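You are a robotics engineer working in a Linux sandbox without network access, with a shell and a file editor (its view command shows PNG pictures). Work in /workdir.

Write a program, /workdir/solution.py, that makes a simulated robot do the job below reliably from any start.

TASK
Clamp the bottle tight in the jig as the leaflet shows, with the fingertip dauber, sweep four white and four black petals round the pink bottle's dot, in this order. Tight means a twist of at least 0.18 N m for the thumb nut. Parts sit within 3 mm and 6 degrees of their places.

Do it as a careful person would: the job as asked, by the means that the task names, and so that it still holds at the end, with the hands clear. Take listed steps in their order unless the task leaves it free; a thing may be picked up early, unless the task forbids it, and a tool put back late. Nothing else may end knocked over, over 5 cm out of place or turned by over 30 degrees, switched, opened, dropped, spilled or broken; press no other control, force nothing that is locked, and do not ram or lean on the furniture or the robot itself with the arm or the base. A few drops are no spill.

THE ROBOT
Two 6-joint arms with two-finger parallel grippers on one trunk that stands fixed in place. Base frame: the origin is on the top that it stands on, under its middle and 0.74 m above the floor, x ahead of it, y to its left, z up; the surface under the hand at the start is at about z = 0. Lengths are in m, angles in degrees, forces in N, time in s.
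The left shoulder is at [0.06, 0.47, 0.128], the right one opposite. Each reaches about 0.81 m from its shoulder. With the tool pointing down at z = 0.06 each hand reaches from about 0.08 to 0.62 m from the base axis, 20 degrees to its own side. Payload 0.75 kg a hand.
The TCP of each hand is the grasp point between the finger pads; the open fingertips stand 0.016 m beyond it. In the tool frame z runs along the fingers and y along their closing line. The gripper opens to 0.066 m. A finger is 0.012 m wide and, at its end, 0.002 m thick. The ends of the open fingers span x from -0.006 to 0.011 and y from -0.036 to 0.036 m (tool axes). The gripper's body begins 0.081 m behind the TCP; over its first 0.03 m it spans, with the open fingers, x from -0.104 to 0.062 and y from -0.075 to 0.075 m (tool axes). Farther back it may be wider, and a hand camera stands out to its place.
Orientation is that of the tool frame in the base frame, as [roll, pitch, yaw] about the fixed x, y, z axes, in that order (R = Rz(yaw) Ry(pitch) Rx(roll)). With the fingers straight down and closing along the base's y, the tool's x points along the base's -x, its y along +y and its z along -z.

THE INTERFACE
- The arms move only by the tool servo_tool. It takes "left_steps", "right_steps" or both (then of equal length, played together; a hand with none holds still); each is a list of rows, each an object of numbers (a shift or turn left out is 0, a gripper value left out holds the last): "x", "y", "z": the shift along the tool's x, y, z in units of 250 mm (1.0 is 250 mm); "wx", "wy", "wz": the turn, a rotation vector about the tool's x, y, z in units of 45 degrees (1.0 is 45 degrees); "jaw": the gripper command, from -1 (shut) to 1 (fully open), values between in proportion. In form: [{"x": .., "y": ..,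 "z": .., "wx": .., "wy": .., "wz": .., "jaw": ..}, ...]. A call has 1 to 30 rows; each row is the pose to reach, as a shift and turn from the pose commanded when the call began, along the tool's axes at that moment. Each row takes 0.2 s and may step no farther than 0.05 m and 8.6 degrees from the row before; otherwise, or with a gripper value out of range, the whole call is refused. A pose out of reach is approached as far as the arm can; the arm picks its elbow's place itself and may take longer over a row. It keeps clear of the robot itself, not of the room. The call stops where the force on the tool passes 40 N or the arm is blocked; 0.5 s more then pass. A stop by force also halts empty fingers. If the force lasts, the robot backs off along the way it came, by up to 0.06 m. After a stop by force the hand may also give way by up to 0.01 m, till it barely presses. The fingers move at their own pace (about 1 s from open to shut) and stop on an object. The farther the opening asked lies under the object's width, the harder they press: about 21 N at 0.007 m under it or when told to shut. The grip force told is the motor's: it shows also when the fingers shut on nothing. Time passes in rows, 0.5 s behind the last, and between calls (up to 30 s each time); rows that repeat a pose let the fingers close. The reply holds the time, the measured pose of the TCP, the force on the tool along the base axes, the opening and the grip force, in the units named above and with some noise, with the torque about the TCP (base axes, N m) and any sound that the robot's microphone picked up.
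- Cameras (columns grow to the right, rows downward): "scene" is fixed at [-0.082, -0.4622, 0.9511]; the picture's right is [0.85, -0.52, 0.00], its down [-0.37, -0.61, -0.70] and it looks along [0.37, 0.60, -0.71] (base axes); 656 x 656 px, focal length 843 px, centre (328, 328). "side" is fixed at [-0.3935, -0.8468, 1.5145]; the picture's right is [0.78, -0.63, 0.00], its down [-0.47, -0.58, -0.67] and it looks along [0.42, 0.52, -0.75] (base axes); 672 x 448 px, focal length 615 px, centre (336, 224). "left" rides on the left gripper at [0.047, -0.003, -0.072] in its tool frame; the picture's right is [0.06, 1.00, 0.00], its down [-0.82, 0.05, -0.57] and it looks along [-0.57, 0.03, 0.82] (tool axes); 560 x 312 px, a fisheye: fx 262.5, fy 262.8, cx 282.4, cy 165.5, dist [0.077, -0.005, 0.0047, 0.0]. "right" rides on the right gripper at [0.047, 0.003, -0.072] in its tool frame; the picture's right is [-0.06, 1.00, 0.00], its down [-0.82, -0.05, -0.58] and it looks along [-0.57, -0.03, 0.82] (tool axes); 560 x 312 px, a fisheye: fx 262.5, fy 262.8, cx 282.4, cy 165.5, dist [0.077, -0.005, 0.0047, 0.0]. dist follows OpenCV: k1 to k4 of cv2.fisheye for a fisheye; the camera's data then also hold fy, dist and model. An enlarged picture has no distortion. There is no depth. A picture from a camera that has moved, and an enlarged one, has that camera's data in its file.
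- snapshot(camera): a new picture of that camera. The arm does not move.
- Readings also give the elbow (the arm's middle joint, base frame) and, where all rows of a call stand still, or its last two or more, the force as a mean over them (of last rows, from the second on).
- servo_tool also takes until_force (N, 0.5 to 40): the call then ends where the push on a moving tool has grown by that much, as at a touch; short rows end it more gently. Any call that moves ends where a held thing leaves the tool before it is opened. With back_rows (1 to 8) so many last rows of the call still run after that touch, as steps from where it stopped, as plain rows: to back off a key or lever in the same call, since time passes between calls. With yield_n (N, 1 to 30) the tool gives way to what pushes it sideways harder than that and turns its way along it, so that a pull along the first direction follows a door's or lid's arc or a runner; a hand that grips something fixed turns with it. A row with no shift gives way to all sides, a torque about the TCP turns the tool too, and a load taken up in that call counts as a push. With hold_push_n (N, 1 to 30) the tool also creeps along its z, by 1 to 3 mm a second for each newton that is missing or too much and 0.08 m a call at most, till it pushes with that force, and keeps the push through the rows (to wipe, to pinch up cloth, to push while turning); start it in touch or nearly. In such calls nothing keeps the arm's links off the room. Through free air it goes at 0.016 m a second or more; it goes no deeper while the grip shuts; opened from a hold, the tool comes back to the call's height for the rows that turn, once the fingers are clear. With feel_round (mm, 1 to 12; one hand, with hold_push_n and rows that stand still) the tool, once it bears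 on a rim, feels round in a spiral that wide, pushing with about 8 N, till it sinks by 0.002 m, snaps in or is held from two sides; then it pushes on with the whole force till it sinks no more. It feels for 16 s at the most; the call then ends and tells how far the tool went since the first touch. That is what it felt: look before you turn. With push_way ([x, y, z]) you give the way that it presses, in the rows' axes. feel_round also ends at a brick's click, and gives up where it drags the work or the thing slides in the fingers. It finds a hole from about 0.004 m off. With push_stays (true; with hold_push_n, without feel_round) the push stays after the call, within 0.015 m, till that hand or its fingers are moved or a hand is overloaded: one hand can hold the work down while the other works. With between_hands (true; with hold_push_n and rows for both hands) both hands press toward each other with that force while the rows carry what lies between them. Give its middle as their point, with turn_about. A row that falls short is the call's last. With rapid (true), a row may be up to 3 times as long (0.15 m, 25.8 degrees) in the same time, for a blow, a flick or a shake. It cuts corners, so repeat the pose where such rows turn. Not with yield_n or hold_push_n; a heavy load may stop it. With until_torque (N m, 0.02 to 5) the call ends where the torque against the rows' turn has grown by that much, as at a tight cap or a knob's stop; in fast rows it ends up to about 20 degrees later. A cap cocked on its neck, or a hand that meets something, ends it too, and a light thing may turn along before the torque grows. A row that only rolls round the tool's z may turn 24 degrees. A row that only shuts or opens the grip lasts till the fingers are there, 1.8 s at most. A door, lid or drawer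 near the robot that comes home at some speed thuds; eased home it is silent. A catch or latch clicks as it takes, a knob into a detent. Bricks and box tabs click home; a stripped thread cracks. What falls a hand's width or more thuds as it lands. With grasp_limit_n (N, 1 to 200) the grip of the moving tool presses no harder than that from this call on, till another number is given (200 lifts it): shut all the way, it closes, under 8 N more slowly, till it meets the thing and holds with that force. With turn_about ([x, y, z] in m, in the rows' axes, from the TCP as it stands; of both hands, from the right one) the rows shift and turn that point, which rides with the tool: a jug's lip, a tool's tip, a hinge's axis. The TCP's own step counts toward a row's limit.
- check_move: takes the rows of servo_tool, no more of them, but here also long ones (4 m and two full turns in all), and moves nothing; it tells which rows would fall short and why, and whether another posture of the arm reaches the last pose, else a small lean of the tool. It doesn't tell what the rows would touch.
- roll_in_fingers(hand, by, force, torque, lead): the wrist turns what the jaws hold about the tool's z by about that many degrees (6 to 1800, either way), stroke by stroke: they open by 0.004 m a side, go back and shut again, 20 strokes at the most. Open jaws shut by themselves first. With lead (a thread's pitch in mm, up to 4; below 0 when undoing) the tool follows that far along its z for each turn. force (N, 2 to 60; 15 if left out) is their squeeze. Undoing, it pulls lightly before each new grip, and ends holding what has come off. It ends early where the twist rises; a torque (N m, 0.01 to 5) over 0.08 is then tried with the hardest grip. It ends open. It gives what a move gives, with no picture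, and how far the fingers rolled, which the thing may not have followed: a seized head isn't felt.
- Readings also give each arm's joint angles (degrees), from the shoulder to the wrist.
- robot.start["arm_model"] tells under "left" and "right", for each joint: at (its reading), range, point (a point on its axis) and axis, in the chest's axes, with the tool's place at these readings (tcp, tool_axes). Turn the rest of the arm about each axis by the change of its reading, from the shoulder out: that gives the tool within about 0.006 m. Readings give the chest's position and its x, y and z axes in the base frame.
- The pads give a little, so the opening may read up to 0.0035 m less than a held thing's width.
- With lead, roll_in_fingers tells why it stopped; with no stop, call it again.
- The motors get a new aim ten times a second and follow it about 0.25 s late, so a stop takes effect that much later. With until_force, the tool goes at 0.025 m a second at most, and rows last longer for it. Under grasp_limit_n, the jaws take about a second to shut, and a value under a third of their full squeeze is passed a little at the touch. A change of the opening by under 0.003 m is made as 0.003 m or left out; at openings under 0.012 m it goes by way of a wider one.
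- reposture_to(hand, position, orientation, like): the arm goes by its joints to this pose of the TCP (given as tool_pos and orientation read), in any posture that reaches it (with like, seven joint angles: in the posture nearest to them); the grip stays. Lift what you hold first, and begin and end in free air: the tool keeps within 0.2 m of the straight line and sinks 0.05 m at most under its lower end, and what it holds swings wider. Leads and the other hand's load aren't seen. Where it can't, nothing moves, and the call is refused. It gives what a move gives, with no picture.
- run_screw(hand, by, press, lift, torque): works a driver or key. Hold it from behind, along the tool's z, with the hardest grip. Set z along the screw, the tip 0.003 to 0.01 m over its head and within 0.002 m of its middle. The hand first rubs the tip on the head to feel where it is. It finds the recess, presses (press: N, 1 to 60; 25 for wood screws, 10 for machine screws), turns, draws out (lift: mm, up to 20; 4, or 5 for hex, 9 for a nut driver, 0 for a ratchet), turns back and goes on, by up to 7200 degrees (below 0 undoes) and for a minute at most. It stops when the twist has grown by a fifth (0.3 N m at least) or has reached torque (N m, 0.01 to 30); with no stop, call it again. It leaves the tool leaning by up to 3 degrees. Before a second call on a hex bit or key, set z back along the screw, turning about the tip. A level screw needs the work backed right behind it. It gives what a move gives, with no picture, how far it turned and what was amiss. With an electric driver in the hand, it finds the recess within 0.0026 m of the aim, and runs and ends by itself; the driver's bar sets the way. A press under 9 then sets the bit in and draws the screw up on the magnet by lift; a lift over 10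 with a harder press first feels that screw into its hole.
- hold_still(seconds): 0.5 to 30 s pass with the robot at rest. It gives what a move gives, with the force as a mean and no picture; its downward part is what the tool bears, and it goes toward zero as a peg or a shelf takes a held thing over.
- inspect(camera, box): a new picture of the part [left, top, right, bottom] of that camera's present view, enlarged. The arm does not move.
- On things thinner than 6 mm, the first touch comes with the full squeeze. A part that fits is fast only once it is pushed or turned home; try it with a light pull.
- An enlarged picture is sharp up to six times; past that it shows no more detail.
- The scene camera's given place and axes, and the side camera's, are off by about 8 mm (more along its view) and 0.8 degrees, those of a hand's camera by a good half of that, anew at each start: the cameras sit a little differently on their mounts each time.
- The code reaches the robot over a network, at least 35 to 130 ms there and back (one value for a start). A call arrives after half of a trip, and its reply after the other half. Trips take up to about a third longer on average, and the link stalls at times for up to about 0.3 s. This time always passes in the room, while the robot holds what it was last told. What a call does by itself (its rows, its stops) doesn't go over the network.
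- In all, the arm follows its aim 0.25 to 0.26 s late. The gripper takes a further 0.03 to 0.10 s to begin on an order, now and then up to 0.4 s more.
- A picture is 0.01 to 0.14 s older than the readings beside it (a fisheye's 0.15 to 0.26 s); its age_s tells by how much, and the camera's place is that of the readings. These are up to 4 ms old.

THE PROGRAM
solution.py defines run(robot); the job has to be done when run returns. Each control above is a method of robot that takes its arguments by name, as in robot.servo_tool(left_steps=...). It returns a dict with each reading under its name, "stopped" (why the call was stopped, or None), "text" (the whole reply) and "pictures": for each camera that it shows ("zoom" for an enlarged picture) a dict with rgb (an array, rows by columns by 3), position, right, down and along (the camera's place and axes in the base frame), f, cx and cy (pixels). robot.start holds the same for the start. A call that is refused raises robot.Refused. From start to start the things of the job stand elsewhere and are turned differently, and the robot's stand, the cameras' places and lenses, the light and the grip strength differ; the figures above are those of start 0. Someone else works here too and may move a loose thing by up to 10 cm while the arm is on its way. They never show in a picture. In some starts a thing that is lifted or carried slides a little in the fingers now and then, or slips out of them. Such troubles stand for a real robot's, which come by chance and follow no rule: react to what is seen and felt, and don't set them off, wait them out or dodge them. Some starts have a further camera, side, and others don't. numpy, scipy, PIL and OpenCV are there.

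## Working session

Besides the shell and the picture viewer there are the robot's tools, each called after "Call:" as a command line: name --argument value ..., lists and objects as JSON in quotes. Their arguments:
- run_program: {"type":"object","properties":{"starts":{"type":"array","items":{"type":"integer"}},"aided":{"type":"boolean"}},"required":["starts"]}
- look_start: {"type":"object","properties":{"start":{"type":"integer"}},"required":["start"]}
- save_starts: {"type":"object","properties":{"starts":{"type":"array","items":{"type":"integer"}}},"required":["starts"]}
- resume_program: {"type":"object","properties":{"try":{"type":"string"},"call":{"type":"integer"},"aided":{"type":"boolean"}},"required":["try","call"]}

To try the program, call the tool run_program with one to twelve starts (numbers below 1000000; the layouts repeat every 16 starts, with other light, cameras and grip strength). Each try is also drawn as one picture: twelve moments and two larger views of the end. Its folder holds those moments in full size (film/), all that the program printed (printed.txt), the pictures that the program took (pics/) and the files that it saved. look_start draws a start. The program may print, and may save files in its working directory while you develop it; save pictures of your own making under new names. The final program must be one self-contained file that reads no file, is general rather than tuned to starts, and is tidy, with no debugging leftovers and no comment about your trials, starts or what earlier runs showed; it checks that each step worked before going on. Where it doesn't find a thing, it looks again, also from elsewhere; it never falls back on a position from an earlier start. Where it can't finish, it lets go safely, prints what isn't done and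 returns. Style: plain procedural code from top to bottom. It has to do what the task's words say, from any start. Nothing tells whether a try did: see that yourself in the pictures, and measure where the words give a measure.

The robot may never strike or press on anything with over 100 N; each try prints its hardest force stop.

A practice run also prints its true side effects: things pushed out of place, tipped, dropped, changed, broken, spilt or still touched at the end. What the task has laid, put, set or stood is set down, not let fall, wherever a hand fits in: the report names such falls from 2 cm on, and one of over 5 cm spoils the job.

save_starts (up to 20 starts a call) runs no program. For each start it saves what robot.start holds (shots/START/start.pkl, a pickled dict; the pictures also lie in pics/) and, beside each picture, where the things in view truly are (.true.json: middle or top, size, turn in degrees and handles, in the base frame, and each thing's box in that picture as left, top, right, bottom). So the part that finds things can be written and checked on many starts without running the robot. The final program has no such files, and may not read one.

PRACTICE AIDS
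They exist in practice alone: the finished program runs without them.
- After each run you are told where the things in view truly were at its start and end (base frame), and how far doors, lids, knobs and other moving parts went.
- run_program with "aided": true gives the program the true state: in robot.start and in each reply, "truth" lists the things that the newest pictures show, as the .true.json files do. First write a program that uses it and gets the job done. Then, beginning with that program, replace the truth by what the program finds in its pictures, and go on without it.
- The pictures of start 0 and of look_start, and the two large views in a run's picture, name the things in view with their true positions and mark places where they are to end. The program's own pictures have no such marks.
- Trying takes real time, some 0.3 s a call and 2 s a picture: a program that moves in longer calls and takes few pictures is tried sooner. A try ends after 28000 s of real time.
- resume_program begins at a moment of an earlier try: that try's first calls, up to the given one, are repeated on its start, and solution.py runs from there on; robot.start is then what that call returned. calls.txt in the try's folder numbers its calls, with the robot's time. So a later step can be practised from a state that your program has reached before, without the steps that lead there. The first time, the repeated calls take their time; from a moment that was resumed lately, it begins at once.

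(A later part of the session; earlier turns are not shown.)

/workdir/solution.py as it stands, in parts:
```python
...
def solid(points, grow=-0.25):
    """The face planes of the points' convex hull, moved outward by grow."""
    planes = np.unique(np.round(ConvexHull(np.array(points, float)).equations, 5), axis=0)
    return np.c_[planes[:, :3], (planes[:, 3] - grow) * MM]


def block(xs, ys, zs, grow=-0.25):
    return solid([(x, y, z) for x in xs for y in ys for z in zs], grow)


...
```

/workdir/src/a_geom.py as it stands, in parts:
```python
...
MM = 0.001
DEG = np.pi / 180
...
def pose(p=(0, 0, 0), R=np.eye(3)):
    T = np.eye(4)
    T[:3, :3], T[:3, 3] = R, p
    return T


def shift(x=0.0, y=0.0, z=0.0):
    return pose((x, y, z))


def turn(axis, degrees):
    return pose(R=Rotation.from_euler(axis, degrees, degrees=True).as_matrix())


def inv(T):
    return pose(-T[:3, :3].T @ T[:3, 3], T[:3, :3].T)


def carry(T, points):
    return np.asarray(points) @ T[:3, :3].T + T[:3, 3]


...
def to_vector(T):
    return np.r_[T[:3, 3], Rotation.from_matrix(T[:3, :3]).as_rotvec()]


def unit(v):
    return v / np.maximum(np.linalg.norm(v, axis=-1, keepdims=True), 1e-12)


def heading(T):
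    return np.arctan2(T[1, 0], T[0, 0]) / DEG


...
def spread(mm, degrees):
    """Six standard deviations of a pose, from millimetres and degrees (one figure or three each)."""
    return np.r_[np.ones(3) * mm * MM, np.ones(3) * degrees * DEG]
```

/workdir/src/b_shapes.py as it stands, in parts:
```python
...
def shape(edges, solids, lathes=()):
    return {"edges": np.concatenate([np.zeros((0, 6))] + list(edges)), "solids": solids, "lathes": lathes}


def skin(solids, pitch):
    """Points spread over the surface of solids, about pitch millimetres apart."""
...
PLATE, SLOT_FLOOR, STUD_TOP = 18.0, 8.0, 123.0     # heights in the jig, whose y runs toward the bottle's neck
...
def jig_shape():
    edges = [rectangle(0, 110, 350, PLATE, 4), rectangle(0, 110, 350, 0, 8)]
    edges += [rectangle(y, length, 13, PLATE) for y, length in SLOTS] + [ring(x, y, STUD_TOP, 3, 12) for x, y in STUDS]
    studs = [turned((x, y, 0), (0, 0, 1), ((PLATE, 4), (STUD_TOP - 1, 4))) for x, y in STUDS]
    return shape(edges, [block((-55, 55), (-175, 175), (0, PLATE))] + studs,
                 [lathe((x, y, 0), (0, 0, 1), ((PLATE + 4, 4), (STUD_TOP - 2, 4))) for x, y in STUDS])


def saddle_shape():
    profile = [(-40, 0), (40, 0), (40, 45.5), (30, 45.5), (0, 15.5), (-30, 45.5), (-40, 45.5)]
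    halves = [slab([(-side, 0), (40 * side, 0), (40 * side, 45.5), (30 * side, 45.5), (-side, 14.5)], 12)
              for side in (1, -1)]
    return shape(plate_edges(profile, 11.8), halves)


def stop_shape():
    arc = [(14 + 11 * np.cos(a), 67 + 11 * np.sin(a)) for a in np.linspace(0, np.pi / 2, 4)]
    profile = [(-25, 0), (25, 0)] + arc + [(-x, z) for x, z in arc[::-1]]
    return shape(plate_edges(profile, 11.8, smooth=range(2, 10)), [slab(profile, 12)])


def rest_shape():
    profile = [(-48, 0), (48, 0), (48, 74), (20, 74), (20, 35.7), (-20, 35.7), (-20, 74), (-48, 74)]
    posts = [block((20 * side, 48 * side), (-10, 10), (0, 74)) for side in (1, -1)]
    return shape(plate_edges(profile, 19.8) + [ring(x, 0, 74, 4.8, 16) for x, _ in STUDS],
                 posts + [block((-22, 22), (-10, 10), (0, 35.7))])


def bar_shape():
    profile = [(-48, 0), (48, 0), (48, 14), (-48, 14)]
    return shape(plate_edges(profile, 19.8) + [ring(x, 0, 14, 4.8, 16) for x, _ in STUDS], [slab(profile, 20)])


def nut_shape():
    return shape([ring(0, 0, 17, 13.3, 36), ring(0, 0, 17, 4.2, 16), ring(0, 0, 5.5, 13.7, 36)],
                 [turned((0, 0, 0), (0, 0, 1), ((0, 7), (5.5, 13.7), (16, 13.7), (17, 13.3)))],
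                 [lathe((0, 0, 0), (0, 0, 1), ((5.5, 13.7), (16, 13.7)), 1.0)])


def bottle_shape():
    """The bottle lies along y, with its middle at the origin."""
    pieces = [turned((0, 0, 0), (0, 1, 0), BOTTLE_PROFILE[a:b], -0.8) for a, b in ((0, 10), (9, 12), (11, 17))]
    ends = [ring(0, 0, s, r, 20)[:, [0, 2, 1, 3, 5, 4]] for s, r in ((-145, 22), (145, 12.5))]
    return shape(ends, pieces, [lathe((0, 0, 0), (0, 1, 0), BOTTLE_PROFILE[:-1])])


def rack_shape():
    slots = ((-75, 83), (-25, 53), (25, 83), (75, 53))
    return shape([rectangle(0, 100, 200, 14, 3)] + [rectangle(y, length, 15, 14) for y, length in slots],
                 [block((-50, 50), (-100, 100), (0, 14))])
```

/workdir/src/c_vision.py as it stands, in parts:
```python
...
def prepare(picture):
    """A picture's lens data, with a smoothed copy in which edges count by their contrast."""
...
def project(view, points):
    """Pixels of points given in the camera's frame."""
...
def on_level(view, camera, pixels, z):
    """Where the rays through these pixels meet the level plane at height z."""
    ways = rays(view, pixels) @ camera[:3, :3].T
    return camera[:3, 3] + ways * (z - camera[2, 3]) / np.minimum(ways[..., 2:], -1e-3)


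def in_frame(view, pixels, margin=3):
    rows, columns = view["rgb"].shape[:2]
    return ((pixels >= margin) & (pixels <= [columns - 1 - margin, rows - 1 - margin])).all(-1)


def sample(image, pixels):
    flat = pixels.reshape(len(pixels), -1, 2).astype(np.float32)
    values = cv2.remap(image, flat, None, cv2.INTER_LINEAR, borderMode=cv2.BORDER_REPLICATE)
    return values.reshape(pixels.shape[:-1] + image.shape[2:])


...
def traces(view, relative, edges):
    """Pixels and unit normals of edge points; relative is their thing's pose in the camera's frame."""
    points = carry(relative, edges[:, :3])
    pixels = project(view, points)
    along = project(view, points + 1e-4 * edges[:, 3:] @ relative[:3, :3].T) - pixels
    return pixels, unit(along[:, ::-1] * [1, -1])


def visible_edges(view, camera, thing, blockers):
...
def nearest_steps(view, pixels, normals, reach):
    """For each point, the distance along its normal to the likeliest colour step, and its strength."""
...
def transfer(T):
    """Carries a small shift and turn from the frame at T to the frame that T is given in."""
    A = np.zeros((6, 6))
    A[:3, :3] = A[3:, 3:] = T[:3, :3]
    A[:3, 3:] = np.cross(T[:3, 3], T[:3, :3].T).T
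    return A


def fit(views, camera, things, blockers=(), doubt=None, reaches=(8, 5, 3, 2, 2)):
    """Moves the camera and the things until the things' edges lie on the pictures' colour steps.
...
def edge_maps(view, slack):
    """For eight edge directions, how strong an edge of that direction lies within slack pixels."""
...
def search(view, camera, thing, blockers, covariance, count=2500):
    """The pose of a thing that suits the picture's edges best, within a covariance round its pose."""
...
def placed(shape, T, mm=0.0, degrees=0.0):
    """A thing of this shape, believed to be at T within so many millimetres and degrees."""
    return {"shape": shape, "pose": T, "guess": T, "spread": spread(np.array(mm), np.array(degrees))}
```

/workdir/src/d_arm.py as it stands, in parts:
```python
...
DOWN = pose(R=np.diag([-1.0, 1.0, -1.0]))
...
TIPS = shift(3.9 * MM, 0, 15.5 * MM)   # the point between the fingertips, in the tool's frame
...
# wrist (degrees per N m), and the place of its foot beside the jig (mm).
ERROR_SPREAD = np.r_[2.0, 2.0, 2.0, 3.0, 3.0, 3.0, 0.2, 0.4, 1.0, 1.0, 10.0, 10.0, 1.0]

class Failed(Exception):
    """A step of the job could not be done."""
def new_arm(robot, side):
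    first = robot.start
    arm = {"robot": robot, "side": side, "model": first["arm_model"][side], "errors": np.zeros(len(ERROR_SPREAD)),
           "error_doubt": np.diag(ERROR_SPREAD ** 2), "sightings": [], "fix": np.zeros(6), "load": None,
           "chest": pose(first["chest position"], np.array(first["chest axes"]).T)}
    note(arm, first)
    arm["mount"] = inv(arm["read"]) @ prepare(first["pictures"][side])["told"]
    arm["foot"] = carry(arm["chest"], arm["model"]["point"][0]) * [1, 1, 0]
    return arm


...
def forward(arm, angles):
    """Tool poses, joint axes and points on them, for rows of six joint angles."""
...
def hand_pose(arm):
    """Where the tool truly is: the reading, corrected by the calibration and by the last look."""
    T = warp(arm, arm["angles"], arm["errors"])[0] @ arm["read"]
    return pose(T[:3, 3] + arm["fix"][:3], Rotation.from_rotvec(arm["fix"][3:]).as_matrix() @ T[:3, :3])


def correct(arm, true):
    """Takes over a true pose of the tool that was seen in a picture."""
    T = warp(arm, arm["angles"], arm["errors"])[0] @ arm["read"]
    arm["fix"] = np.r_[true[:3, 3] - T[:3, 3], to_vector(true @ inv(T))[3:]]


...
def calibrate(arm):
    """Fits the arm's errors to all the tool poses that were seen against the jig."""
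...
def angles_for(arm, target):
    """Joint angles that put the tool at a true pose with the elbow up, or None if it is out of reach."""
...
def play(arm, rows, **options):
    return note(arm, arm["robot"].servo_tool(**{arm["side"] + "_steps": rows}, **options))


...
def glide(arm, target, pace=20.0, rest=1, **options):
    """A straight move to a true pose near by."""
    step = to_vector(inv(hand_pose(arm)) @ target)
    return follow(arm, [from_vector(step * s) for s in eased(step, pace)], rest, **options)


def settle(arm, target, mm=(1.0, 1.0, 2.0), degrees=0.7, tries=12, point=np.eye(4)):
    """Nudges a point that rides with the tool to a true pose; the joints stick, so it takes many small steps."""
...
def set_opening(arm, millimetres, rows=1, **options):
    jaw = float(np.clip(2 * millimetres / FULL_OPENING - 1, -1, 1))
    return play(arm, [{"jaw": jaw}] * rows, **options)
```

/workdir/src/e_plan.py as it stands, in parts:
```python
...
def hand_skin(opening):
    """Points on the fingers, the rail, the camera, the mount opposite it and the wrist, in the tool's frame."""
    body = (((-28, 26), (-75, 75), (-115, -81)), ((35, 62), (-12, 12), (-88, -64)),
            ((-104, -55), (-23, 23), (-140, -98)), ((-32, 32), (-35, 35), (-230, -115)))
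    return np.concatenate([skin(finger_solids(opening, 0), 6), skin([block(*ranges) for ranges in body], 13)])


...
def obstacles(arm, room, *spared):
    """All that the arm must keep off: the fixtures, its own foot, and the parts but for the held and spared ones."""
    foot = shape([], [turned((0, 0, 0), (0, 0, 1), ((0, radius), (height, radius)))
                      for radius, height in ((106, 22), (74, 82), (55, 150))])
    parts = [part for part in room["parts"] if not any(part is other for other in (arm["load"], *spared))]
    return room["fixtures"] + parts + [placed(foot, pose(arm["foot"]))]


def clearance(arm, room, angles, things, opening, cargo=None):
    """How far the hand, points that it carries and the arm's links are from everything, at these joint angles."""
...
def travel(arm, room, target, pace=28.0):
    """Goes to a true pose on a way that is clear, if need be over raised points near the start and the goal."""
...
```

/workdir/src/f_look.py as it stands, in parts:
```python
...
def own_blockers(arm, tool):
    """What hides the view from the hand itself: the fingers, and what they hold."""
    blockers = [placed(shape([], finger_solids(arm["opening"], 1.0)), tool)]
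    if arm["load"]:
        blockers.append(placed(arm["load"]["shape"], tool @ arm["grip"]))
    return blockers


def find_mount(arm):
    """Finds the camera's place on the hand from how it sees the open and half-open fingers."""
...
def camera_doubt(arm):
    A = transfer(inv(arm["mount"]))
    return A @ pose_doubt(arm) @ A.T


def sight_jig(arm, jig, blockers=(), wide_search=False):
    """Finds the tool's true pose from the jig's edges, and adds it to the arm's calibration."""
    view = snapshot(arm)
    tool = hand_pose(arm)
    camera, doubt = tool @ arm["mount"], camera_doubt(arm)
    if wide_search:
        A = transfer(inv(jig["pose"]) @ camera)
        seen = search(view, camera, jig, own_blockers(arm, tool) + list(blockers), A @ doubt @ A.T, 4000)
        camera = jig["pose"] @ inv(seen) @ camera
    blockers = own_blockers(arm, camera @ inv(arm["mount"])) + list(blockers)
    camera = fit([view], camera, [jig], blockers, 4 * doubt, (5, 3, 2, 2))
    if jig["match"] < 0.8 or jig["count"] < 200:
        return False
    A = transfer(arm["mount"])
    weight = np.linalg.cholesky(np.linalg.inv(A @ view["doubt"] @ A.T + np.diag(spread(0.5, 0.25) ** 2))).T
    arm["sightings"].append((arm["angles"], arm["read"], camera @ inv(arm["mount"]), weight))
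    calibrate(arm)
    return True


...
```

```bash
cd /workdir; python3 - <<'E'
s=open('src/f_look.py').read()
s=s[:s.index('def sight_jig')]
s+='''def sight_jig(arm, room, view, wide_search=False):
    """Finds the tool's true pose from the jig's edges, and adds it to the arm's calibration."""
    jig, tool = room["jig"], hand_pose(arm)
    camera, doubt = tool @ arm["mount"], camera_doubt(arm)
    others = [part for part in room["parts"] if part is not arm["load"]]
    if wide_search:
        A = transfer(inv(jig["pose"]) @ camera)
        seen = search(view, camera, jig, own_blockers(arm, tool) + others, A @ doubt @ A.T, 4000)
        camera = jig["pose"] @ inv(seen) @ camera
    camera = fit([view], camera, [jig], own_blockers(arm, camera @ inv(arm["mount"])) + others, 4 * doubt, (5, 3, 2, 2))
    debug("jig match %.2f of %d" % (jig["match"], jig["count"]), to_vector(inv(tool) @ camera @ inv(arm["mount"])) / spread(1, 1))
    if jig["match"] < 0.75 or jig["count"] < (200 if wide_search else 60):
        return False
    A = transfer(arm["mount"])
    weight = np.linalg.cholesky(np.linalg.inv(A @ view["doubt"] @ A.T + np.diag(spread(0.5, 0.25) ** 2))).T
    arm["sightings"].append((arm["angles"], arm["read"], camera @ inv(arm["mount"]), weight))
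    calibrate(arm)
    correct(arm, camera @ inv(arm["mount"]))
    return True


def sight_load(arm, view, mm=3.0, degrees=4.0):
    """Finds how the held part sits between the fingers. Returns whether it is there."""
    load = placed(arm["load"]["shape"], arm["grip"], (mm, 0.7, mm), (1.5, degrees, 1.5))
    fingers = own_blockers(arm, np.eye(4))[:1]
    load["pose"] = search(view, arm["mount"], load, fingers, np.diag(load["spread"] ** 2), 800)
    fit([view], arm["mount"], [load], fingers, reaches=(4, 3, 2, 2))
    debug("load match %.2f of %d" % (load["match"], load["count"]), to_vector(inv(arm["grip"]) @ load["pose"]) / spread(1, 1))
    keep("load", view, arm["mount"], [load], fingers)
    if load["match"] > 0.6:
        arm["grip"] = load["pose"]
    return load["match"] > 0.6


def sight_part(arm, room, part, view, mm=6.0, degrees=5.0):
    """Finds a standing part near where it was last seen. Returns whether it is there."""
    tool = hand_pose(arm)
    blockers = own_blockers(arm, tool) + [thing for thing in room["parts"] + room["fixtures"] if thing is not part]
    seen = placed(part["shape"], part["pose"], (mm, mm, 3), (0.7, 0.7, degrees))
    seen["pose"] = search(view, tool @ arm["mount"], seen, blockers, np.diag(seen["spread"] ** 2), 1200)
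    fit([view], tool @ arm["mount"], [seen], blockers, reaches=(4, 3, 2, 2))
    debug(part["kind"]["name"], "match %.2f of %d" % (seen["match"], seen["count"]), to_vector(inv(part["pose"]) @ seen["pose"]) / spread(1, 1))
    keep("part", view, tool @ arm["mount"], [seen], blockers)
    if seen["match"] > 0.65:
        part["pose"] = seen["pose"]
    return seen["match"] > 0.65


def aimed(arm, point, distance, yaw, lean=0.0, ahead=-16.0):
    """A tool pose that shows a point at this distance, so many degrees off the camera's axis."""
    R = (turn("z", yaw) @ turn("y", lean) @ DOWN)[:3, :3]
    sight = arm["mount"][:3, :3] @ [0, np.sin(ahead * DEG), np.cos(ahead * DEG)]
    return pose(np.asarray(point) - R @ (arm["mount"][:3, 3] + distance * sight), R)
'''
open('src/f_look.py','w').write(s)
s=open('src/e_plan.py').read()
s=s.replace('placed(foot, pose(arm["foot"]))','placed(foot, pose(arm["foot"] + arm["errors"][10:] * MM))')
open('src/e_plan.py','w').write(s)
s=open('src/d_arm.py').read()
s=s.replace("1.0, 1.0, 10.0, 10.0, 1.0]","1.0, 1.0, 15.0, 15.0, 1.0]")
open('src/d_arm.py','w').write(s)
E
cat > src/g_find.py <<'E'

# ---------------------------------------------------------------- finding the jig and calibrating on it

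CELL = 0.003
MAP_X, MAP_Y = np.meshgrid(np.arange(-0.1, 0.8, CELL), np.arange(-0.8, 0.8, CELL))


def from_above(view, camera, image, z):
    """A picture laid onto the level plane at height z, and which cells of that map it shows."""
    points = carry(inv(camera), np.stack([MAP_X, MAP_Y, np.full_like(MAP_X, z)], -1))
    pixels = project(view, points)
    return sample(image, pixels), in_frame(view, pixels) & (unit(points)[..., 2] > 0.4)


def find_flat(view, camera, shape_of_thing):
    """The pose on the table at which the long edges of a flat thing's top suit the picture best."""
    heights, counts = np.unique(shape_of_thing["edges"][:, 2], return_counts=True)
    edges = shape_of_thing["edges"][shape_of_thing["edges"][:, 2] == heights[counts.argmax()]][::4]
    image, shown = from_above(view, camera, view["image"], edges[0, 2])
    border = int(np.linalg.norm(edges[:, :2], axis=1).max() / CELL) + 2
    maps = np.pad(edge_maps({"image": image}, 1) * shown, ((0, 0), (border, border), (border, border)))
    rows, columns = MAP_X.shape
    results = []
    for yaw in range(0, 360, 2):
        R = turn("z", yaw)[:3, :3]
        cells, along = np.round(edges[:, :3] @ R.T / CELL).astype(int) + border, edges[:, 3:] @ R.T
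        bins = np.round(np.arctan2(-along[:, 0], along[:, 1]) * 8 / np.pi).astype(int) % 8
        merit = sum(maps[k, v:v + rows, u:u + columns] for k, (u, v, _) in zip(bins, cells))
        best = np.unravel_index(merit.argmax(), merit.shape)
        results.append((merit[best], shift(MAP_X[best], MAP_Y[best]) @ turn("z", yaw)))
    return max(results, key=lambda result: result[0])[1]


def find_jig(robot):
    """The jig as one of the fixed cameras shows it."""
    for camera in [name for name in ("scene", "side") if name in robot.start["pictures"]] * 2:
        view = prepare(robot.snapshot(camera=camera)["pictures"][camera])
        jig = placed(jig_shape(), find_flat(view, view["told"], jig_shape()), (10, 10, 10), (1, 1, 2))
        fit([view], view["told"], [jig])
        debug("jig by", camera, jig["match"], jig["pose"][:3, 3] / MM, heading(jig["pose"]))
        if jig["match"] > 0.55:
            middle = on_level(view, view["told"], project(view, carry(inv(view["told"]), jig["pose"][:3, 3])), 0)
            return placed(jig["shape"], pose(middle) @ turn("z", heading(jig["pose"])))
    raise Failed("the jig was not found")


def jig_views(arm, room):
    """Tool poses above the jig that show many of its edges, with their joint angles and that number."""
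    jig, lens, rng, views = room["jig"], prepare(arm["robot"].start["pictures"][arm["side"]]), np.random.default_rng(0), []
    for _ in range(400):
        point = carry(jig["pose"], [0, rng.uniform(-0.15, 0.15), 0.018])
        bearing = np.arctan2(*(point - arm["foot"])[1::-1]) / DEG
        tool = aimed(arm, point, rng.uniform(0.24, 0.36), bearing + rng.uniform(-120, 120), rng.uniform(-25, 25))
        tool = pose(tool[:3, 3]) @ turn("z", bearing) @ turn("y", rng.uniform(-15, 10)) @ turn("z", -bearing) @ pose(R=tool[:3, :3])
        above = carry(inv(jig["pose"]), tool[:3, 3])
        angles = angles_for(arm, tool) if abs(above[0]) < 0.11 and above[2] > 0.18 else None
        if angles is not None and angles[1] > -12:
            count = len(visible_edges(lens, tool @ arm["mount"], jig, own_blockers(arm, tool)))
            if count > 330:
                views.append((tool, angles, count))
    return views


def calibrate_on_jig(arm, room):
    """Looks at the jig from many postures, each as unlike the earlier ones as can be."""
    views, visited = jig_views(arm, room), []
    debug(len(views), "jig views")
    while views and len(visited) < 14 and len(arm["sightings"]) < 7:
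        if arm["sightings"]:
            merits = [min(np.linalg.norm((angles - other) * [1, 1, 1, 1, 1, 0.4]) for other in visited)
                      for _, angles, _ in views]
        else:
            merits = [count for _, _, count in views]
        tool, angles, _ = views.pop(int(np.argmax(merits)))
        travel(arm, room, tool)
        if not visited:
            find_mount(arm)
        visited.append(angles)
        view = snapshot(arm)
        sight_jig(arm, room, view, wide_search=True)
        record("calib", arm, view)
    debug("errors", arm["errors"])
    if len(arm["sightings"]) < 4:
        raise Failed("the %s camera does not make out the jig" % arm["side"])
E
cat > src/h_handle.py <<'E'

# ---------------------------------------------------------------- taking a part

def kind(name, shape_of_part, width, grips):
    """grips are places (x, z) on the part for the fingertips, which close along its y on this width."""
    return {"name": name, "shape": shape_of_part, "skin": skin(shape_of_part["solids"], 8), "width": width, "grips": grips}


SADDLE = kind("saddle", saddle_shape(), 12, ((24, 25), (32, 33), (-24, 25)))
STOP = kind("end stop", stop_shape(), 12, ((4, 42), (4, 60)))
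REST = kind("neck rest", rest_shape(), 20, ((0, 26), (34, 62)))
BOTTLE = kind("bottle", bottle_shape(), 60, ())
BAR = kind("clamp bar", bar_shape(), 20, ((10, 5), (10, 8), (-10, 5), (-10, 8)))
NUT = kind("thumb nut", nut_shape(), 27.5, ((3, 7),))


def grip_pose(x, z, pitch):
    """The tool in the frame of a part that it holds; its camera is on the part's +x side."""
    return shift(x * MM, 0, z * MM) @ turn("z", 180) @ turn("y", pitch) @ DOWN @ inv(TIPS)


def plan_grasp(arm, room, part, place):
    """Chooses how to take a part so that there is room both here and at its place.

    Returns the part's pose and its place, each turned as chosen, the grip and the roll with which to come in.
    """
    kind_of_part, things = part["kind"], obstacles(arm, room, part)
    yaws = range(0, 360, 30) if kind_of_part is NUT else (0, 180)
    opening = kind_of_part["width"] + 12
    choices = sorted((k * 1.5 + abs(pitch) * 0.2 + abs(roll) * 0.4, k, pitch, roll) for k, pitch, roll in
                     product(range(len(kind_of_part["grips"])), (0, 10, -10, 20, -20), (0, 7, -7, 14, -14, 20, -20)))

    def cost_at(tool, rise):
        way = [angles_for(arm, T) for T in (tool, shift(z=rise) @ tool, tool @ shift(z=-0.04))]
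        if any(angles is None for angles in way):
            return np.inf
        room_left = min(clearance(arm, room, angles, things, opening) for angles in way) / MM
        return 3 * max(10 - room_left, 0) + 10 * max(3 - room_left, 0) + abs(way[0][5]) / 100

    best, put_costs = (np.inf,), {}
    for cost, k, pitch, roll in choices:
        if cost > best[0]:
            break
        grip = grip_pose(*kind_of_part["grips"][k], pitch)
        if (k, pitch) not in put_costs:
            put_costs[k, pitch] = min((cost_at(place @ turn("z", yaw) @ grip, 0.03), yaw) for yaw in yaws)
        for yaw in yaws:
            tool = part["pose"] @ turn("z", yaw) @ grip @ TIPS @ turn("x", roll) @ inv(TIPS)
            best = min(best, (cost + put_costs[k, pitch][0] + cost_at(tool, 0.02), yaw, k, pitch, roll))
    debug("grasp", best, put_costs)
    if best[0] > 60:
        raise Failed("there is no room to take the " + kind_of_part["name"])
    _, yaw, k, pitch, roll = best
    return (part["pose"] @ turn("z", yaw), place @ turn("z", put_costs[k, pitch][1]),
            grip_pose(*kind_of_part["grips"][k], pitch), TIPS @ turn("x", roll) @ inv(TIPS))


def take(arm, room, part, place):
    """Takes a part up. Returns its place, turned the way that suits the grip."""
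    part["pose"], place, grip, roll = plan_grasp(arm, room, part, place)
    width = part["kind"]["width"]
    over = shift(z=-0.06)
    set_opening(arm, width + 12, 4)
    travel(arm, room, part["pose"] @ grip @ roll @ over)
    sight_part(arm, room, part, snapshot(arm))
    settle(arm, part["pose"] @ grip @ roll @ over, (2, 1.5, 5), 1.0)
    glide(arm, part["pose"] @ grip @ roll @ shift(z=-0.012), 10)
    sight_part(arm, room, part, snapshot(arm), 2, 2)
    ok = settle(arm, part["pose"] @ grip @ roll, (1.5, 1.0, 1.5), 1.0)
    debug("settled", ok, to_vector(inv(part["pose"] @ grip @ roll) @ hand_pose(arm)) / spread(1, 1))
    arm["grip"] = inv(hand_pose(arm) @ inv(roll)) @ part["pose"]
    set_opening(arm, 0, 3)
    debug("closed", arm["opening"], arm["reply"][arm["side"] + "_grip_force"])
    arm["load"] = part
    sight_load(arm, snapshot(arm))
    glide(arm, shift(z=0.03) @ hand_pose(arm), 8)
    sight_load(arm, snapshot(arm))
    return place
E
cat > dev_hooks.py <<'E'

import pickle
np.set_printoptions(precision=2,suppress=True,linewidth=200)
RECORDS=[];KEPT=[0]
def debug(*a): print(*a,flush=True)
def show(v): return np.r_[v[:3]/MM,v[3:]/DEG]
def gap(A,B): return show(to_vector(inv(A)@B))
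def draw(view,camera,things,blockers=(),scale=2,col=(255,0,0)):
    im=cv2.resize(view['rgb'],None,fx=scale,fy=scale,interpolation=cv2.INTER_CUBIC)
    for t in things:
        e=visible_edges(view,camera,t,list(things)+list(blockers))
        if not len(e): continue
        px,n=traces(view,inv(camera)@t['pose'],e)
        o,s=nearest_steps(view,px,n,2)
        for p,oo,ss in zip((px+0.5)*scale-0.5,o,s):
            cv2.circle(im,(int(round(p[0]*16)),int(round(p[1]*16))),12,(0,255,0) if abs(oo)<1.2 and ss>0.055 else col,-1,cv2.LINE_AA,4)
    return im
def keep(name,view,camera,things,blockers=()):
    KEPT[0]+=1
    cv2.imwrite('k%03d_%s.jpg'%(KEPT[0],name),draw(view,camera,things,blockers,2 if view.get('model')=='fisheye' else 1)[...,::-1])
    print('   [k%03d]'%KEPT[0])
def record(name,arm,view,**more):
    RECORDS.append(dict(name=name,side=arm['side'],view={k:x for k,x in view.items() if k!='image'},tool=hand_pose(arm),mount=arm['mount'],angles=arm['angles'],read=arm['read'],opening=arm['opening'],errors=arm['errors'],**more))
def dump():
    pickle.dump(RECORDS,open('records.pkl','wb'))
class Counter:
    def __init__(s,r): s.r=r; s.n=0; s.start=r.start; s.Refused=r.Refused
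    def __getattr__(s,k):
        f=getattr(s.r,k)
        def g(**kw):
            s.n+=1; return f(**kw)
        return g
def save_state(name,robot,**state):
    def strip(o):
        return {k:(None if k in('robot','reply') else v) for k,v in o.items()} if isinstance(o,dict) and 'robot' in o else o
    pickle.dump({k:strip(v) for k,v in state.items()},open('state_%s.pkl'%name,'wb'))
    print('STATE',name,'after call',robot.n,flush=True)
E
cat > dev.py <<'E'
import glob
for f in sorted(glob.glob('/workdir/src/[a-y]_*.py')): exec(compile(open(f).read(),f,'exec'))
exec(open('/workdir/dev_hooks.py').read())
from PIL import Image
def readpose(r,h): return pose(r[h+'_tool_pos'],Rotation.from_euler('xyz',r[h+'_orientation'],degrees=True).as_matrix())
def tile(ims,out,cols):
    h=max(i.shape[0] for i in ims);w=max(i.shape[1] for i in ims)
    M=np.zeros((h*((len(ims)+cols-1)//cols),w*cols,3),np.uint8)
    for k,i in enumerate(ims): M[(k//cols)*h:(k//cols)*h+i.shape[0],(k%cols)*w:(k%cols)*w+i.shape[1]]=i
    Image.fromarray(M).save(out)
class Fake:
    def __init__(s,n): s.start=pickle.load(open(f'/workdir/shots/{n}/start.pkl','rb'))
    def snapshot(s,camera): return s.start
E
cat > /tmp/j1.py <<'E'
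exec(open('/workdir/dev.py').read())
import time
for s in range(16):
    t=time.time();r=Fake(s);jig=find_jig(r);print(s,jig['pose'][:3,3]/MM,round(time.time()-t,1))
    if s<2:
      for side in('left','right'):
        t=time.time();arm=new_arm(r,side);print(len(jig_views(arm,dict(jig=jig))),time.time()-t)
E
python3 /tmp/j1.py
```

```text
jig by scene 0.9925373134328358 [272.9  118.05 -10.29] 0.26651934358443086
0 [269.1  111.84   0.  ] 1.3
242 3.6976711750030518
70 8.10059142112732
jig by scene 0.978776529338327 [300.55 109.46  -0.95] -1.0953237602285748
1 [300.02 108.77   0.  ] 1.2
238 4.10638952255249
62 8.276742696762085
jig by scene 0.9800498753117207 [255.28 105.64  -9.24] 1.1042657865597818
2 [250.72  98.47   0.  ] 1.3
jig by scene 0.9875311720698254 [281.46 129.82  17.3 ] 0.2555856916453163
3 [293.03 144.37   0.  ] 1.2
jig by scene 0.9899497487437185 [258.23 101.34  -8.03] 0.489820111756001
4 [259.83  95.28   0.  ] 1.2
jig by scene 0.9950556242274413 [268.46 106.41  -6.67] 0.20005742433007861
5 [265.31 103.22   0.  ] 1.3
jig by scene 0.9925373134328358 [277.32 115.14 -10.78] -0.1544235032120771
6 [271.48 109.03  -0.  ] 1.2
jig by scene 0.9925280199252802 [233.28  83.62 -20.91] 0.335278306907916
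7 [220.57  65.12   0.  ] 1.3
jig by scene 0.9937655860349127 [282.7  110.32 -10.8 ] -0.5028295219820381
8 [278.09 101.54   0.  ] 1.3
jig by scene 0.9987531172069826 [280.85 118.66  -0.86] 0.4177981209045852
9 [280.48 118.11   0.  ] 1.3
jig by scene 0.9762796504369539 [296.35 118.36   8.94] -0.24659128446416412
10 [303.02 124.94   0.  ] 1.2
jig by scene 0.9800498753117207 [280.57 108.69   5.37] -1.1177293347565216
11 [284.42 113.53   0.  ] 1.2
jig by scene 0.9651307596513076 [279.77 120.92   4.73] 0.024105870448528733
12 [281.97 124.41   0.  ] 1.2
jig by scene 0.9887920298879203 [276.41 111.13  -3.8 ] -0.3645353223612889
13 [274.3 107.3  -0. ] 1.3
jig by scene 1.0 [260.61 120.83   6.66] 0.16683103876513403
14 [262.95 125.42   0.  ] 1.3
jig by scene 0.9937655860349127 [272.11 111.8    8.11] 0.7822506374734487
15 [277.83 119.28   0.  ] 1.3
```

```bash
cd /workdir; python3 - <<'E'
s=open('src/g_find.py').read()
a=s.index('        jig = placed(jig_shape(), find_flat');b=s.index('    raise Failed("the jig was not found")')
s=s[:a]+'''        jig = placed(jig_shape(), find_flat(view, view["told"], jig_shape()), (30, 30, 0), (0, 0, 3))
        fit([view], view["told"], [jig], doubt=np.diag(spread(8, 0.8) ** 2))
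        debug("jig by", camera, jig["match"], jig["pose"][:3, 3] / MM, heading(jig["pose"]))
        if jig["match"] > 0.55:
            return placed(jig["shape"], jig["pose"])
'''+s[b:]
s=s.replace("for _ in range(400):","for _ in range(250):")
open('src/g_find.py','w').write(s)
s=open('src/d_arm.py').read()
s=s.replace("1.0, 1.0, 15.0, 15.0, 1.0]","1.0, 1.0, 20.0, 20.0, 1.0]")
open('src/d_arm.py','w').write(s)
E
cat > /tmp/common.py <<'E'

NAMES={'bottle saddle':SADDLE,'end stop':STOP,'neck rest':REST,'clamp bar':BAR,'thumb nut':NUT,'pink bottle':BOTTLE}
TRUE_JIG=shift(0.28,0.11)
def truth_room(robot,room):
    F=room['jig']['pose']@inv(TRUE_JIG)
    room['parts']=[]
    for t in robot.start['truth']:
        if t['name'] in NAMES:
            k=NAMES[t['name']]
            T=shift(t['centre'][0],t['centre'][1],t['foot_top_z'][0])@turn('z',t['yaw']+90) if k is not BOTTLE else shift(*t['centre'])
            room['parts'].append({**placed(k['shape'],F@T),'kind':k})
    room['fixtures']=[room['jig'],placed(rack_shape(),F@shift(0.43,0.41))]
    room['walls']=[placed(shape([],[block((-600,900),(622,900),(-10,900)),block((-600,900),(575,900),(250,900)),solid([(x,y,z) for x,z in((530,0),(610,270),(900,0),(900,270)) for y in(-600,340)]),solid([(x,y,z) for x,z in((580,0),(630,270),(900,0),(900,270)) for y in(340,700)])]),F)]
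def survey_views(arm,room):
    for bearing,radius,lean in((-2,0.27,25),(-22,0.27,25),(-42,0.27,25),(-62,0.27,25),(-82,0.27,25),(-50,0.42,10),(-28,0.42,10),(-5,0.40,10)):
        T=pose(arm['foot']+arm['errors'][10:]*MM)@turn('z',bearing)@shift(radius,0,0.25)@turn('y',lean)@DOWN
        travel(arm,room,T); record('survey',arm,snapshot(arm))
def where(room,T): return gap(room['jig']['pose'],T)
E
cat > /tmp/x4.py <<'E'
def run(robot):
    robot=Counter(robot)
    left=new_arm(robot,'left')
    jig=find_jig(robot)
    room=dict(jig=jig,fixtures=[jig],parts=[],walls=[])
    try:
        calibrate_on_jig(left,room)
        print('jig in base',jig['pose'][:3,3]/MM-left['errors'][10:])
        survey_views(left,room)
        truth_room(robot,room)
        save_state('a',robot,left=left,room=room)
        part=[p for p in room['parts'] if p['kind'] is SADDLE][-1]
        place=take(left,room,part,jig['pose']@shift(0,-0.105,SLOT_FLOOR*MM))
        travel(left,room,shift(z=0.035)@place@inv(left['grip']))
        v=snapshot(left);sight_load(left,v);sight_jig(left,room,v);keep('jig',v,hand_pose(left)@left['mount'],[jig],own_blockers(left,hand_pose(left)))
        ok=settle(left,shift(z=0.014)@place,(0.7,0.7,1.5),0.6,point=left['grip']);print(ok,gap(place,hand_pose(left)@left['grip']))
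        v=snapshot(left);sight_load(left,v);sight_jig(left,room,v);keep('jig',v,hand_pose(left)@left['mount'],[jig],own_blockers(left,hand_pose(left)))
        print(gap(place,hand_pose(left)@left['grip']))
        ok=settle(left,shift(z=0.012)@place,(0.5,0.4,1.0),0.5,point=left['grip']);print(ok,gap(place,hand_pose(left)@left['grip']))
        save_state('b',robot,left=left,room=room,place=place)
        down=inv(hand_pose(left))[:3,:3]@[0,0,-1]
        r=play(left,[{}]*3,hold_push_n=6,feel_round=3,push_way=[float(x) for x in down]);print(r['text'])
        print(gap(place,hand_pose(left)@left['grip']))
        v=snapshot(left);sight_load(left,v);sight_jig(left,room,v)
        print(gap(place,hand_pose(left)@left['grip']))
        set_opening(left,26,4);left['load']=None
        glide(left,shift(z=0.05)@hand_pose(left));snapshot(left)
    except Failed as e: print('FAILED',e)
    finally: dump()
E
cat > build.sh <<'E'
#!/bin/bash
# build.sh main.py : development build
cat src/[a-y]_*.py dev_hooks.py "$@" > solution.py && python3 -m py_compile solution.py
E
chmod +x build.sh; ./build.sh /tmp/common.py /tmp/x4.py; python3 /tmp/j1.py | grep "jig by"
```

```text
jig by scene 0.9950248756218906 [278.91 111.12  -0.  ] 0.286675649228956
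jig by scene 0.978776529338327 [298.04  99.45  -0.  ] -1.1988899800458808
jig by scene 0.9763092269326683 [257.26 106.98  -0.  ] 1.1547353036765846
jig by scene 0.9875311720698254 [268.44 116.35   0.  ] 0.07843499012329529
jig by scene 0.9912060301507538 [261.08 104.68  -0.  ] 0.49738938083694845
jig by scene 0.9950556242274413 [273.12 105.57  -0.  ] 0.1976896768929916
jig by scene 0.9925373134328358 [276.   116.31  -0.  ] -0.2194865599754982
jig by scene 0.9950186799501868 [250.44 104.12  -0.  ] 0.6268056338676317
jig by scene 0.9937655860349127 [287.61 112.62  -0.  ] -0.4427427581004435
jig by scene 0.9987515605493134 [275.89 114.07  -0.  ] 0.34640951442757156
jig by scene 0.9712858926342073 [286.13 112.41  -0.  ] -0.33688551180739484
jig by scene 0.9825436408977556 [285.38  99.89   0.  ] -1.112365296290145
jig by scene 0.9701120797011208 [275.59 111.15  -0.  ] -0.00030758732472705905
jig by scene 0.9887780548628429 [279.85 108.94  -0.  ] -0.3199538713316088
jig by scene 1.0 [270.84 109.86   0.  ] 0.25432094558967705
jig by scene 0.9925187032418953 [266.71 109.38   0.  ] 0.6546038123149323
```

Call:
run_program --starts '[0,7]' --aided true

```text
start 0: the program ran to its end; ended at 15 s after 12 calls; force stops 0; side effects: none; picture: runs/009_start0/film.png
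truly, at the start (base frame, m): bottle saddle middle [0.499, 0.213, 0.023], turned 6.0 degrees; end stop middle [0.43, 0.485, 0.043], turned -90.0 degrees; bottle saddle middle [0.304, 0.399, 0.023], turned 152.0 degrees; end stop middle [0.43, 0.385, 0.043], turned -90.0 degrees; neck rest middle [0.177, 0.31, 0.037], turned -140.0 degrees; clamp bar middle [0.203, 0.471, 0.007], turned 158.0 degrees; pink bottle middle [0.43, 0.1, 0.04], turned 0.0 degrees; thumb nut middle [0.361, 0.246, 0.009], turned -58.0 degrees; thumb nut middle [0.463, 0.581, 0.009], turned -14.0 degrees; fingertip dauber middle [0.432, -0.125, 0.05], turned -90.0 degrees; drying rack middle [0.28, -0.285, 0.014], turned -90.0 degrees; resin palette middle [0.445, -0.273, 0.008], turned 82.0 degrees; drying rack leaflet middle [0.624, -0.335, 0.133], turned -90.0 degrees
truly, at the end (base frame, m): bottle saddle middle [0.499, 0.213, 0.023], turned 6.0 degrees; end stop middle [0.43, 0.485, 0.043], turned -90.0 degrees; bottle saddle middle [0.304, 0.399, 0.023], turned 152.0 degrees; end stop middle [0.43, 0.385, 0.043], turned -90.0 degrees; neck rest middle [0.177, 0.31, 0.037], turned -140.0 degrees; clamp bar middle [0.203, 0.471, 0.007], turned 158.0 degrees; pink bottle middle [0.43, 0.1, 0.04], turned 0.0 degrees; thumb nut middle [0.361, 0.246, 0.009], turned -58.0 degrees; thumb nut middle [0.463, 0.581, 0.009], turned -14.0 degrees; fingertip dauber middle [0.432, -0.125, 0.05], turned -90.0 degrees; drying rack middle [0.28, -0.285, 0.014], turned -90.0 degrees; jig leaflet middle [0.629, 0.128, 0.133], turned -89.0 degrees; resin palette middle [0.445, -0.273, 0.008], turned 82.0 degrees; drying rack leaflet middle [0.624, -0.335, 0.133], turned -90.0 degrees
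jig by scene 0.9975124378109452 [278.94 111.11  -0.  ] 0.28608692209084957
159 jig views
travel attempt 0 vias 0 ends [12. 12.]
jig match 0.98 of 800 [-2.99  4.31 -6.29 -2.4  -2.6   0.01]
FAILED a pose is out of the left arm's reach

start 7: the program ran to its end; ended at 91 s after 45 calls; force stops 0; side effects: none; picture: runs/009_start7/film.png
truly, at the start (base frame, m): bottle saddle middle [0.32, 0.441, 0.023], turned 58.0 degrees; end stop middle [0.43, 0.485, 0.043], turned -90.0 degrees; bottle saddle middle [0.219, 0.518, 0.023], turned 6.0 degrees; end stop middle [0.43, 0.385, 0.043], turned -90.0 degrees; neck rest middle [0.122, 0.347, 0.037], turned 133.0 degrees; clamp bar middle [0.502, 0.534, 0.007], turned -178.0 degrees; pink bottle middle [0.43, 0.1, 0.04], turned 0.0 degrees; thumb nut middle [0.22, 0.357, 0.009], turned -105.0 degrees; thumb nut middle [0.167, 0.181, 0.009], turned 65.0 degrees; fingertip dauber middle [0.432, -0.125, 0.05], turned -90.0 degrees; drying rack middle [0.28, -0.285, 0.014], turned -90.0 degrees; drying rack leaflet middle [0.624, -0.335, 0.133], turned -90.0 degrees; resin palette middle [0.462, -0.232, 0.008], turned 90.0 degrees
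truly, at the end (base frame, m): bottle saddle middle [0.32, 0.441, 0.023], turned 58.0 degrees; end stop middle [0.43, 0.485, 0.043], turned -90.0 degrees; bottle saddle middle [0.219, 0.518, 0.023], turned 6.0 degrees; end stop middle [0.43, 0.385, 0.043], turned -90.0 degrees; neck rest middle [0.122, 0.347, 0.037], turned 133.0 degrees; clamp bar middle [0.502, 0.534, 0.007], turned -178.0 degrees; pink bottle middle [0.43, 0.1, 0.04], turned 0.0 degrees; thumb nut middle [0.22, 0.357, 0.009], turned -105.0 degrees; thumb nut middle [0.167, 0.181, 0.009], turned 65.0 degrees; fingertip dauber middle [0.432, -0.125, 0.05], turned -90.0 degrees; drying rack middle [0.28, -0.285, 0.014], turned -90.0 degrees; jig leaflet middle [0.632, 0.143, 0.133], turned -90.0 degrees; drying rack leaflet middle [0.624, -0.335, 0.133], turned -90.0 degrees; resin palette middle [0.462, -0.232, 0.008], turned 90.0 degrees
jig by scene 0.9962640099626401 [250.54 104.09  -0.  ] 0.6267486672671589
155 jig views
travel attempt 0 vias 0 ends [12. 12.]
jig match 0.99 of 749 [-16.37 -21.22   5.22   0.13   0.02   2.74]
travel attempt 0 vias 0 ends [12. 12.]
jig match 0.98 of 683 [ 0.28 -7.47  6.5   0.06 -0.61  0.07]
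travel attempt 0 vias 0 ends [12. 12.]
jig match 0.98 of 660 [ 1.4   0.02  2.78  0.3   0.22 -0.07]
travel attempt 0 vias 0 ends [12. 12.]
jig match 1.00 of 632 [-0.17  0.4  -0.43  0.48  0.01  0.04]
travel attempt 0 vias 0 ends [12. 12.]
jig match 0.95 of 705 [ 0.25  0.34 -0.74  0.69 -0.4  -0.06]
travel attempt 0 vias 0 ends [12. 12.]
jig match 0.98 of 648 [-2.84  1.56  0.14  0.58 -0.1  -0.03]
travel attempt 0 vias 0 ends [12. 12.]
jig match 0.98 of 482 [ 0.04  0.84  0.12  0.44 -0.36 -0.16]
errors [ -0.65   0.77  -1.1   -0.11   0.13  -3.34  -0.05   0.18  -0.71   0.03 -30.38  -8.11   0.29]
jig in base [280.92 112.19  -0.29]
travel attempt 0 vias 0 ends [12. 12.]
travel attempt 0 vias 0 ends [12. 12.]
travel attempt 0 vias 0 ends [12. 12.]
travel attempt 0 vias 0 ends [12. 12.]
travel attempt 0 vias 0 ends [12. 12.]
travel attempt 0 vias 0 ends [12. 12.]
travel attempt 0 vias 0 ends [12. 12.]
travel attempt 0 vias 0 ends [12. 12.]
STATE a after call 44
grasp (np.float64(1.5950348369483884), 180, 0, 0, 0) {(0, 0): (np.float64(0.703148048097974), 180), (1, 0): (np.float64(0.7115621831617398), 180)}
FAILED the left arm finds no clear way
```

```bash
cd /workdir; cat > tools/plantest.py <<'E'
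exec(open('/workdir/dev.py').read());exec(open('/tmp/common.py').read())
import json,time,sys
def truth_of(s):
    seen={}
    for c in('scene','side','left','right'):
        try: T=json.load(open(f'/workdir/shots/{s}/pics/000_{c}.true.json'))['things']
        except: continue
        for t in T: seen[(t['name'],tuple(t['centre']))]=t
    return list(seen.values())
def jump(arm,q): arm['angles']=q;arm['read']=forward(arm,q)[0][0];return {'stopped':None}
def swing(arm,goal,pace=0): return jump(arm,goal)
def setup(s):
    r=Fake(s);r.start['truth']=truth_of(s);arm=new_arm(r,'left');jig=placed(jig_shape(),TRUE_JIG);room=dict(jig=jig);truth_room(r,room);return arm,room
E
cat > /tmp/p1.py <<'E'
exec(open('/workdir/tools/plantest.py').read())
arm,room=setup(7)
part=[p for p in room['parts'] if p['kind'] is SADDLE][-1]
jump(arm,angles_for(arm,pose(arm['foot'])@turn('z',-5)@shift(0.4,0,0.25)@turn('y',10)@DOWN))
part['pose'],place,grip,roll=plan_grasp(arm,room,part,TRUE_JIG@shift(0,-0.105,0.008))
T=part['pose']@grip@roll@shift(z=-0.06);q=angles_for(arm,T);print(T[:3,3],heading(T),q,arm['angles'])
for s in np.linspace(0,1,11): print(s,clearance(arm,room,arm['angles']+s*(q-arm['angles']),obstacles(arm,room),24)/MM)
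t=time.time()
for i in range(100): clearance(arm,room,q,obstacles(arm,room),24)
print(time.time()-t);t=time.time()
for i in range(100): angles_for(arm,T)
print(time.time()-t,len(hand_skin(24)))
E
python3 /tmp/p1.py
```

```text
grasp (np.float64(1.5261722172930985), 180, 0, 0, 0) {(0, 0): (np.float64(0.6665446759712558), 180), (1, 0): (np.float64(0.6749207968296759), 180)}
[0.22 0.5  0.1 ] -84.00000000000001 [ -9.96 -33.33 145.1    0.05  68.23  85.98] [  4.99  15.64  65.6    0.   108.8   -0.06]
0.0 28.000000000000004
0.1 28.000000000000004
0.2 28.000000000000004
0.30000000000000004 28.000000000000004
0.4 20.772921039470702
0.5 1.9674759865057068
0.6000000000000001 -12.597738884124299
0.7000000000000001 -22.59862778884458
0.8 -27.82987571346085
0.9 -14.076665762281115
1.0 9.756373966689157
0.4661436080932617
0.5245192050933838 1829
```

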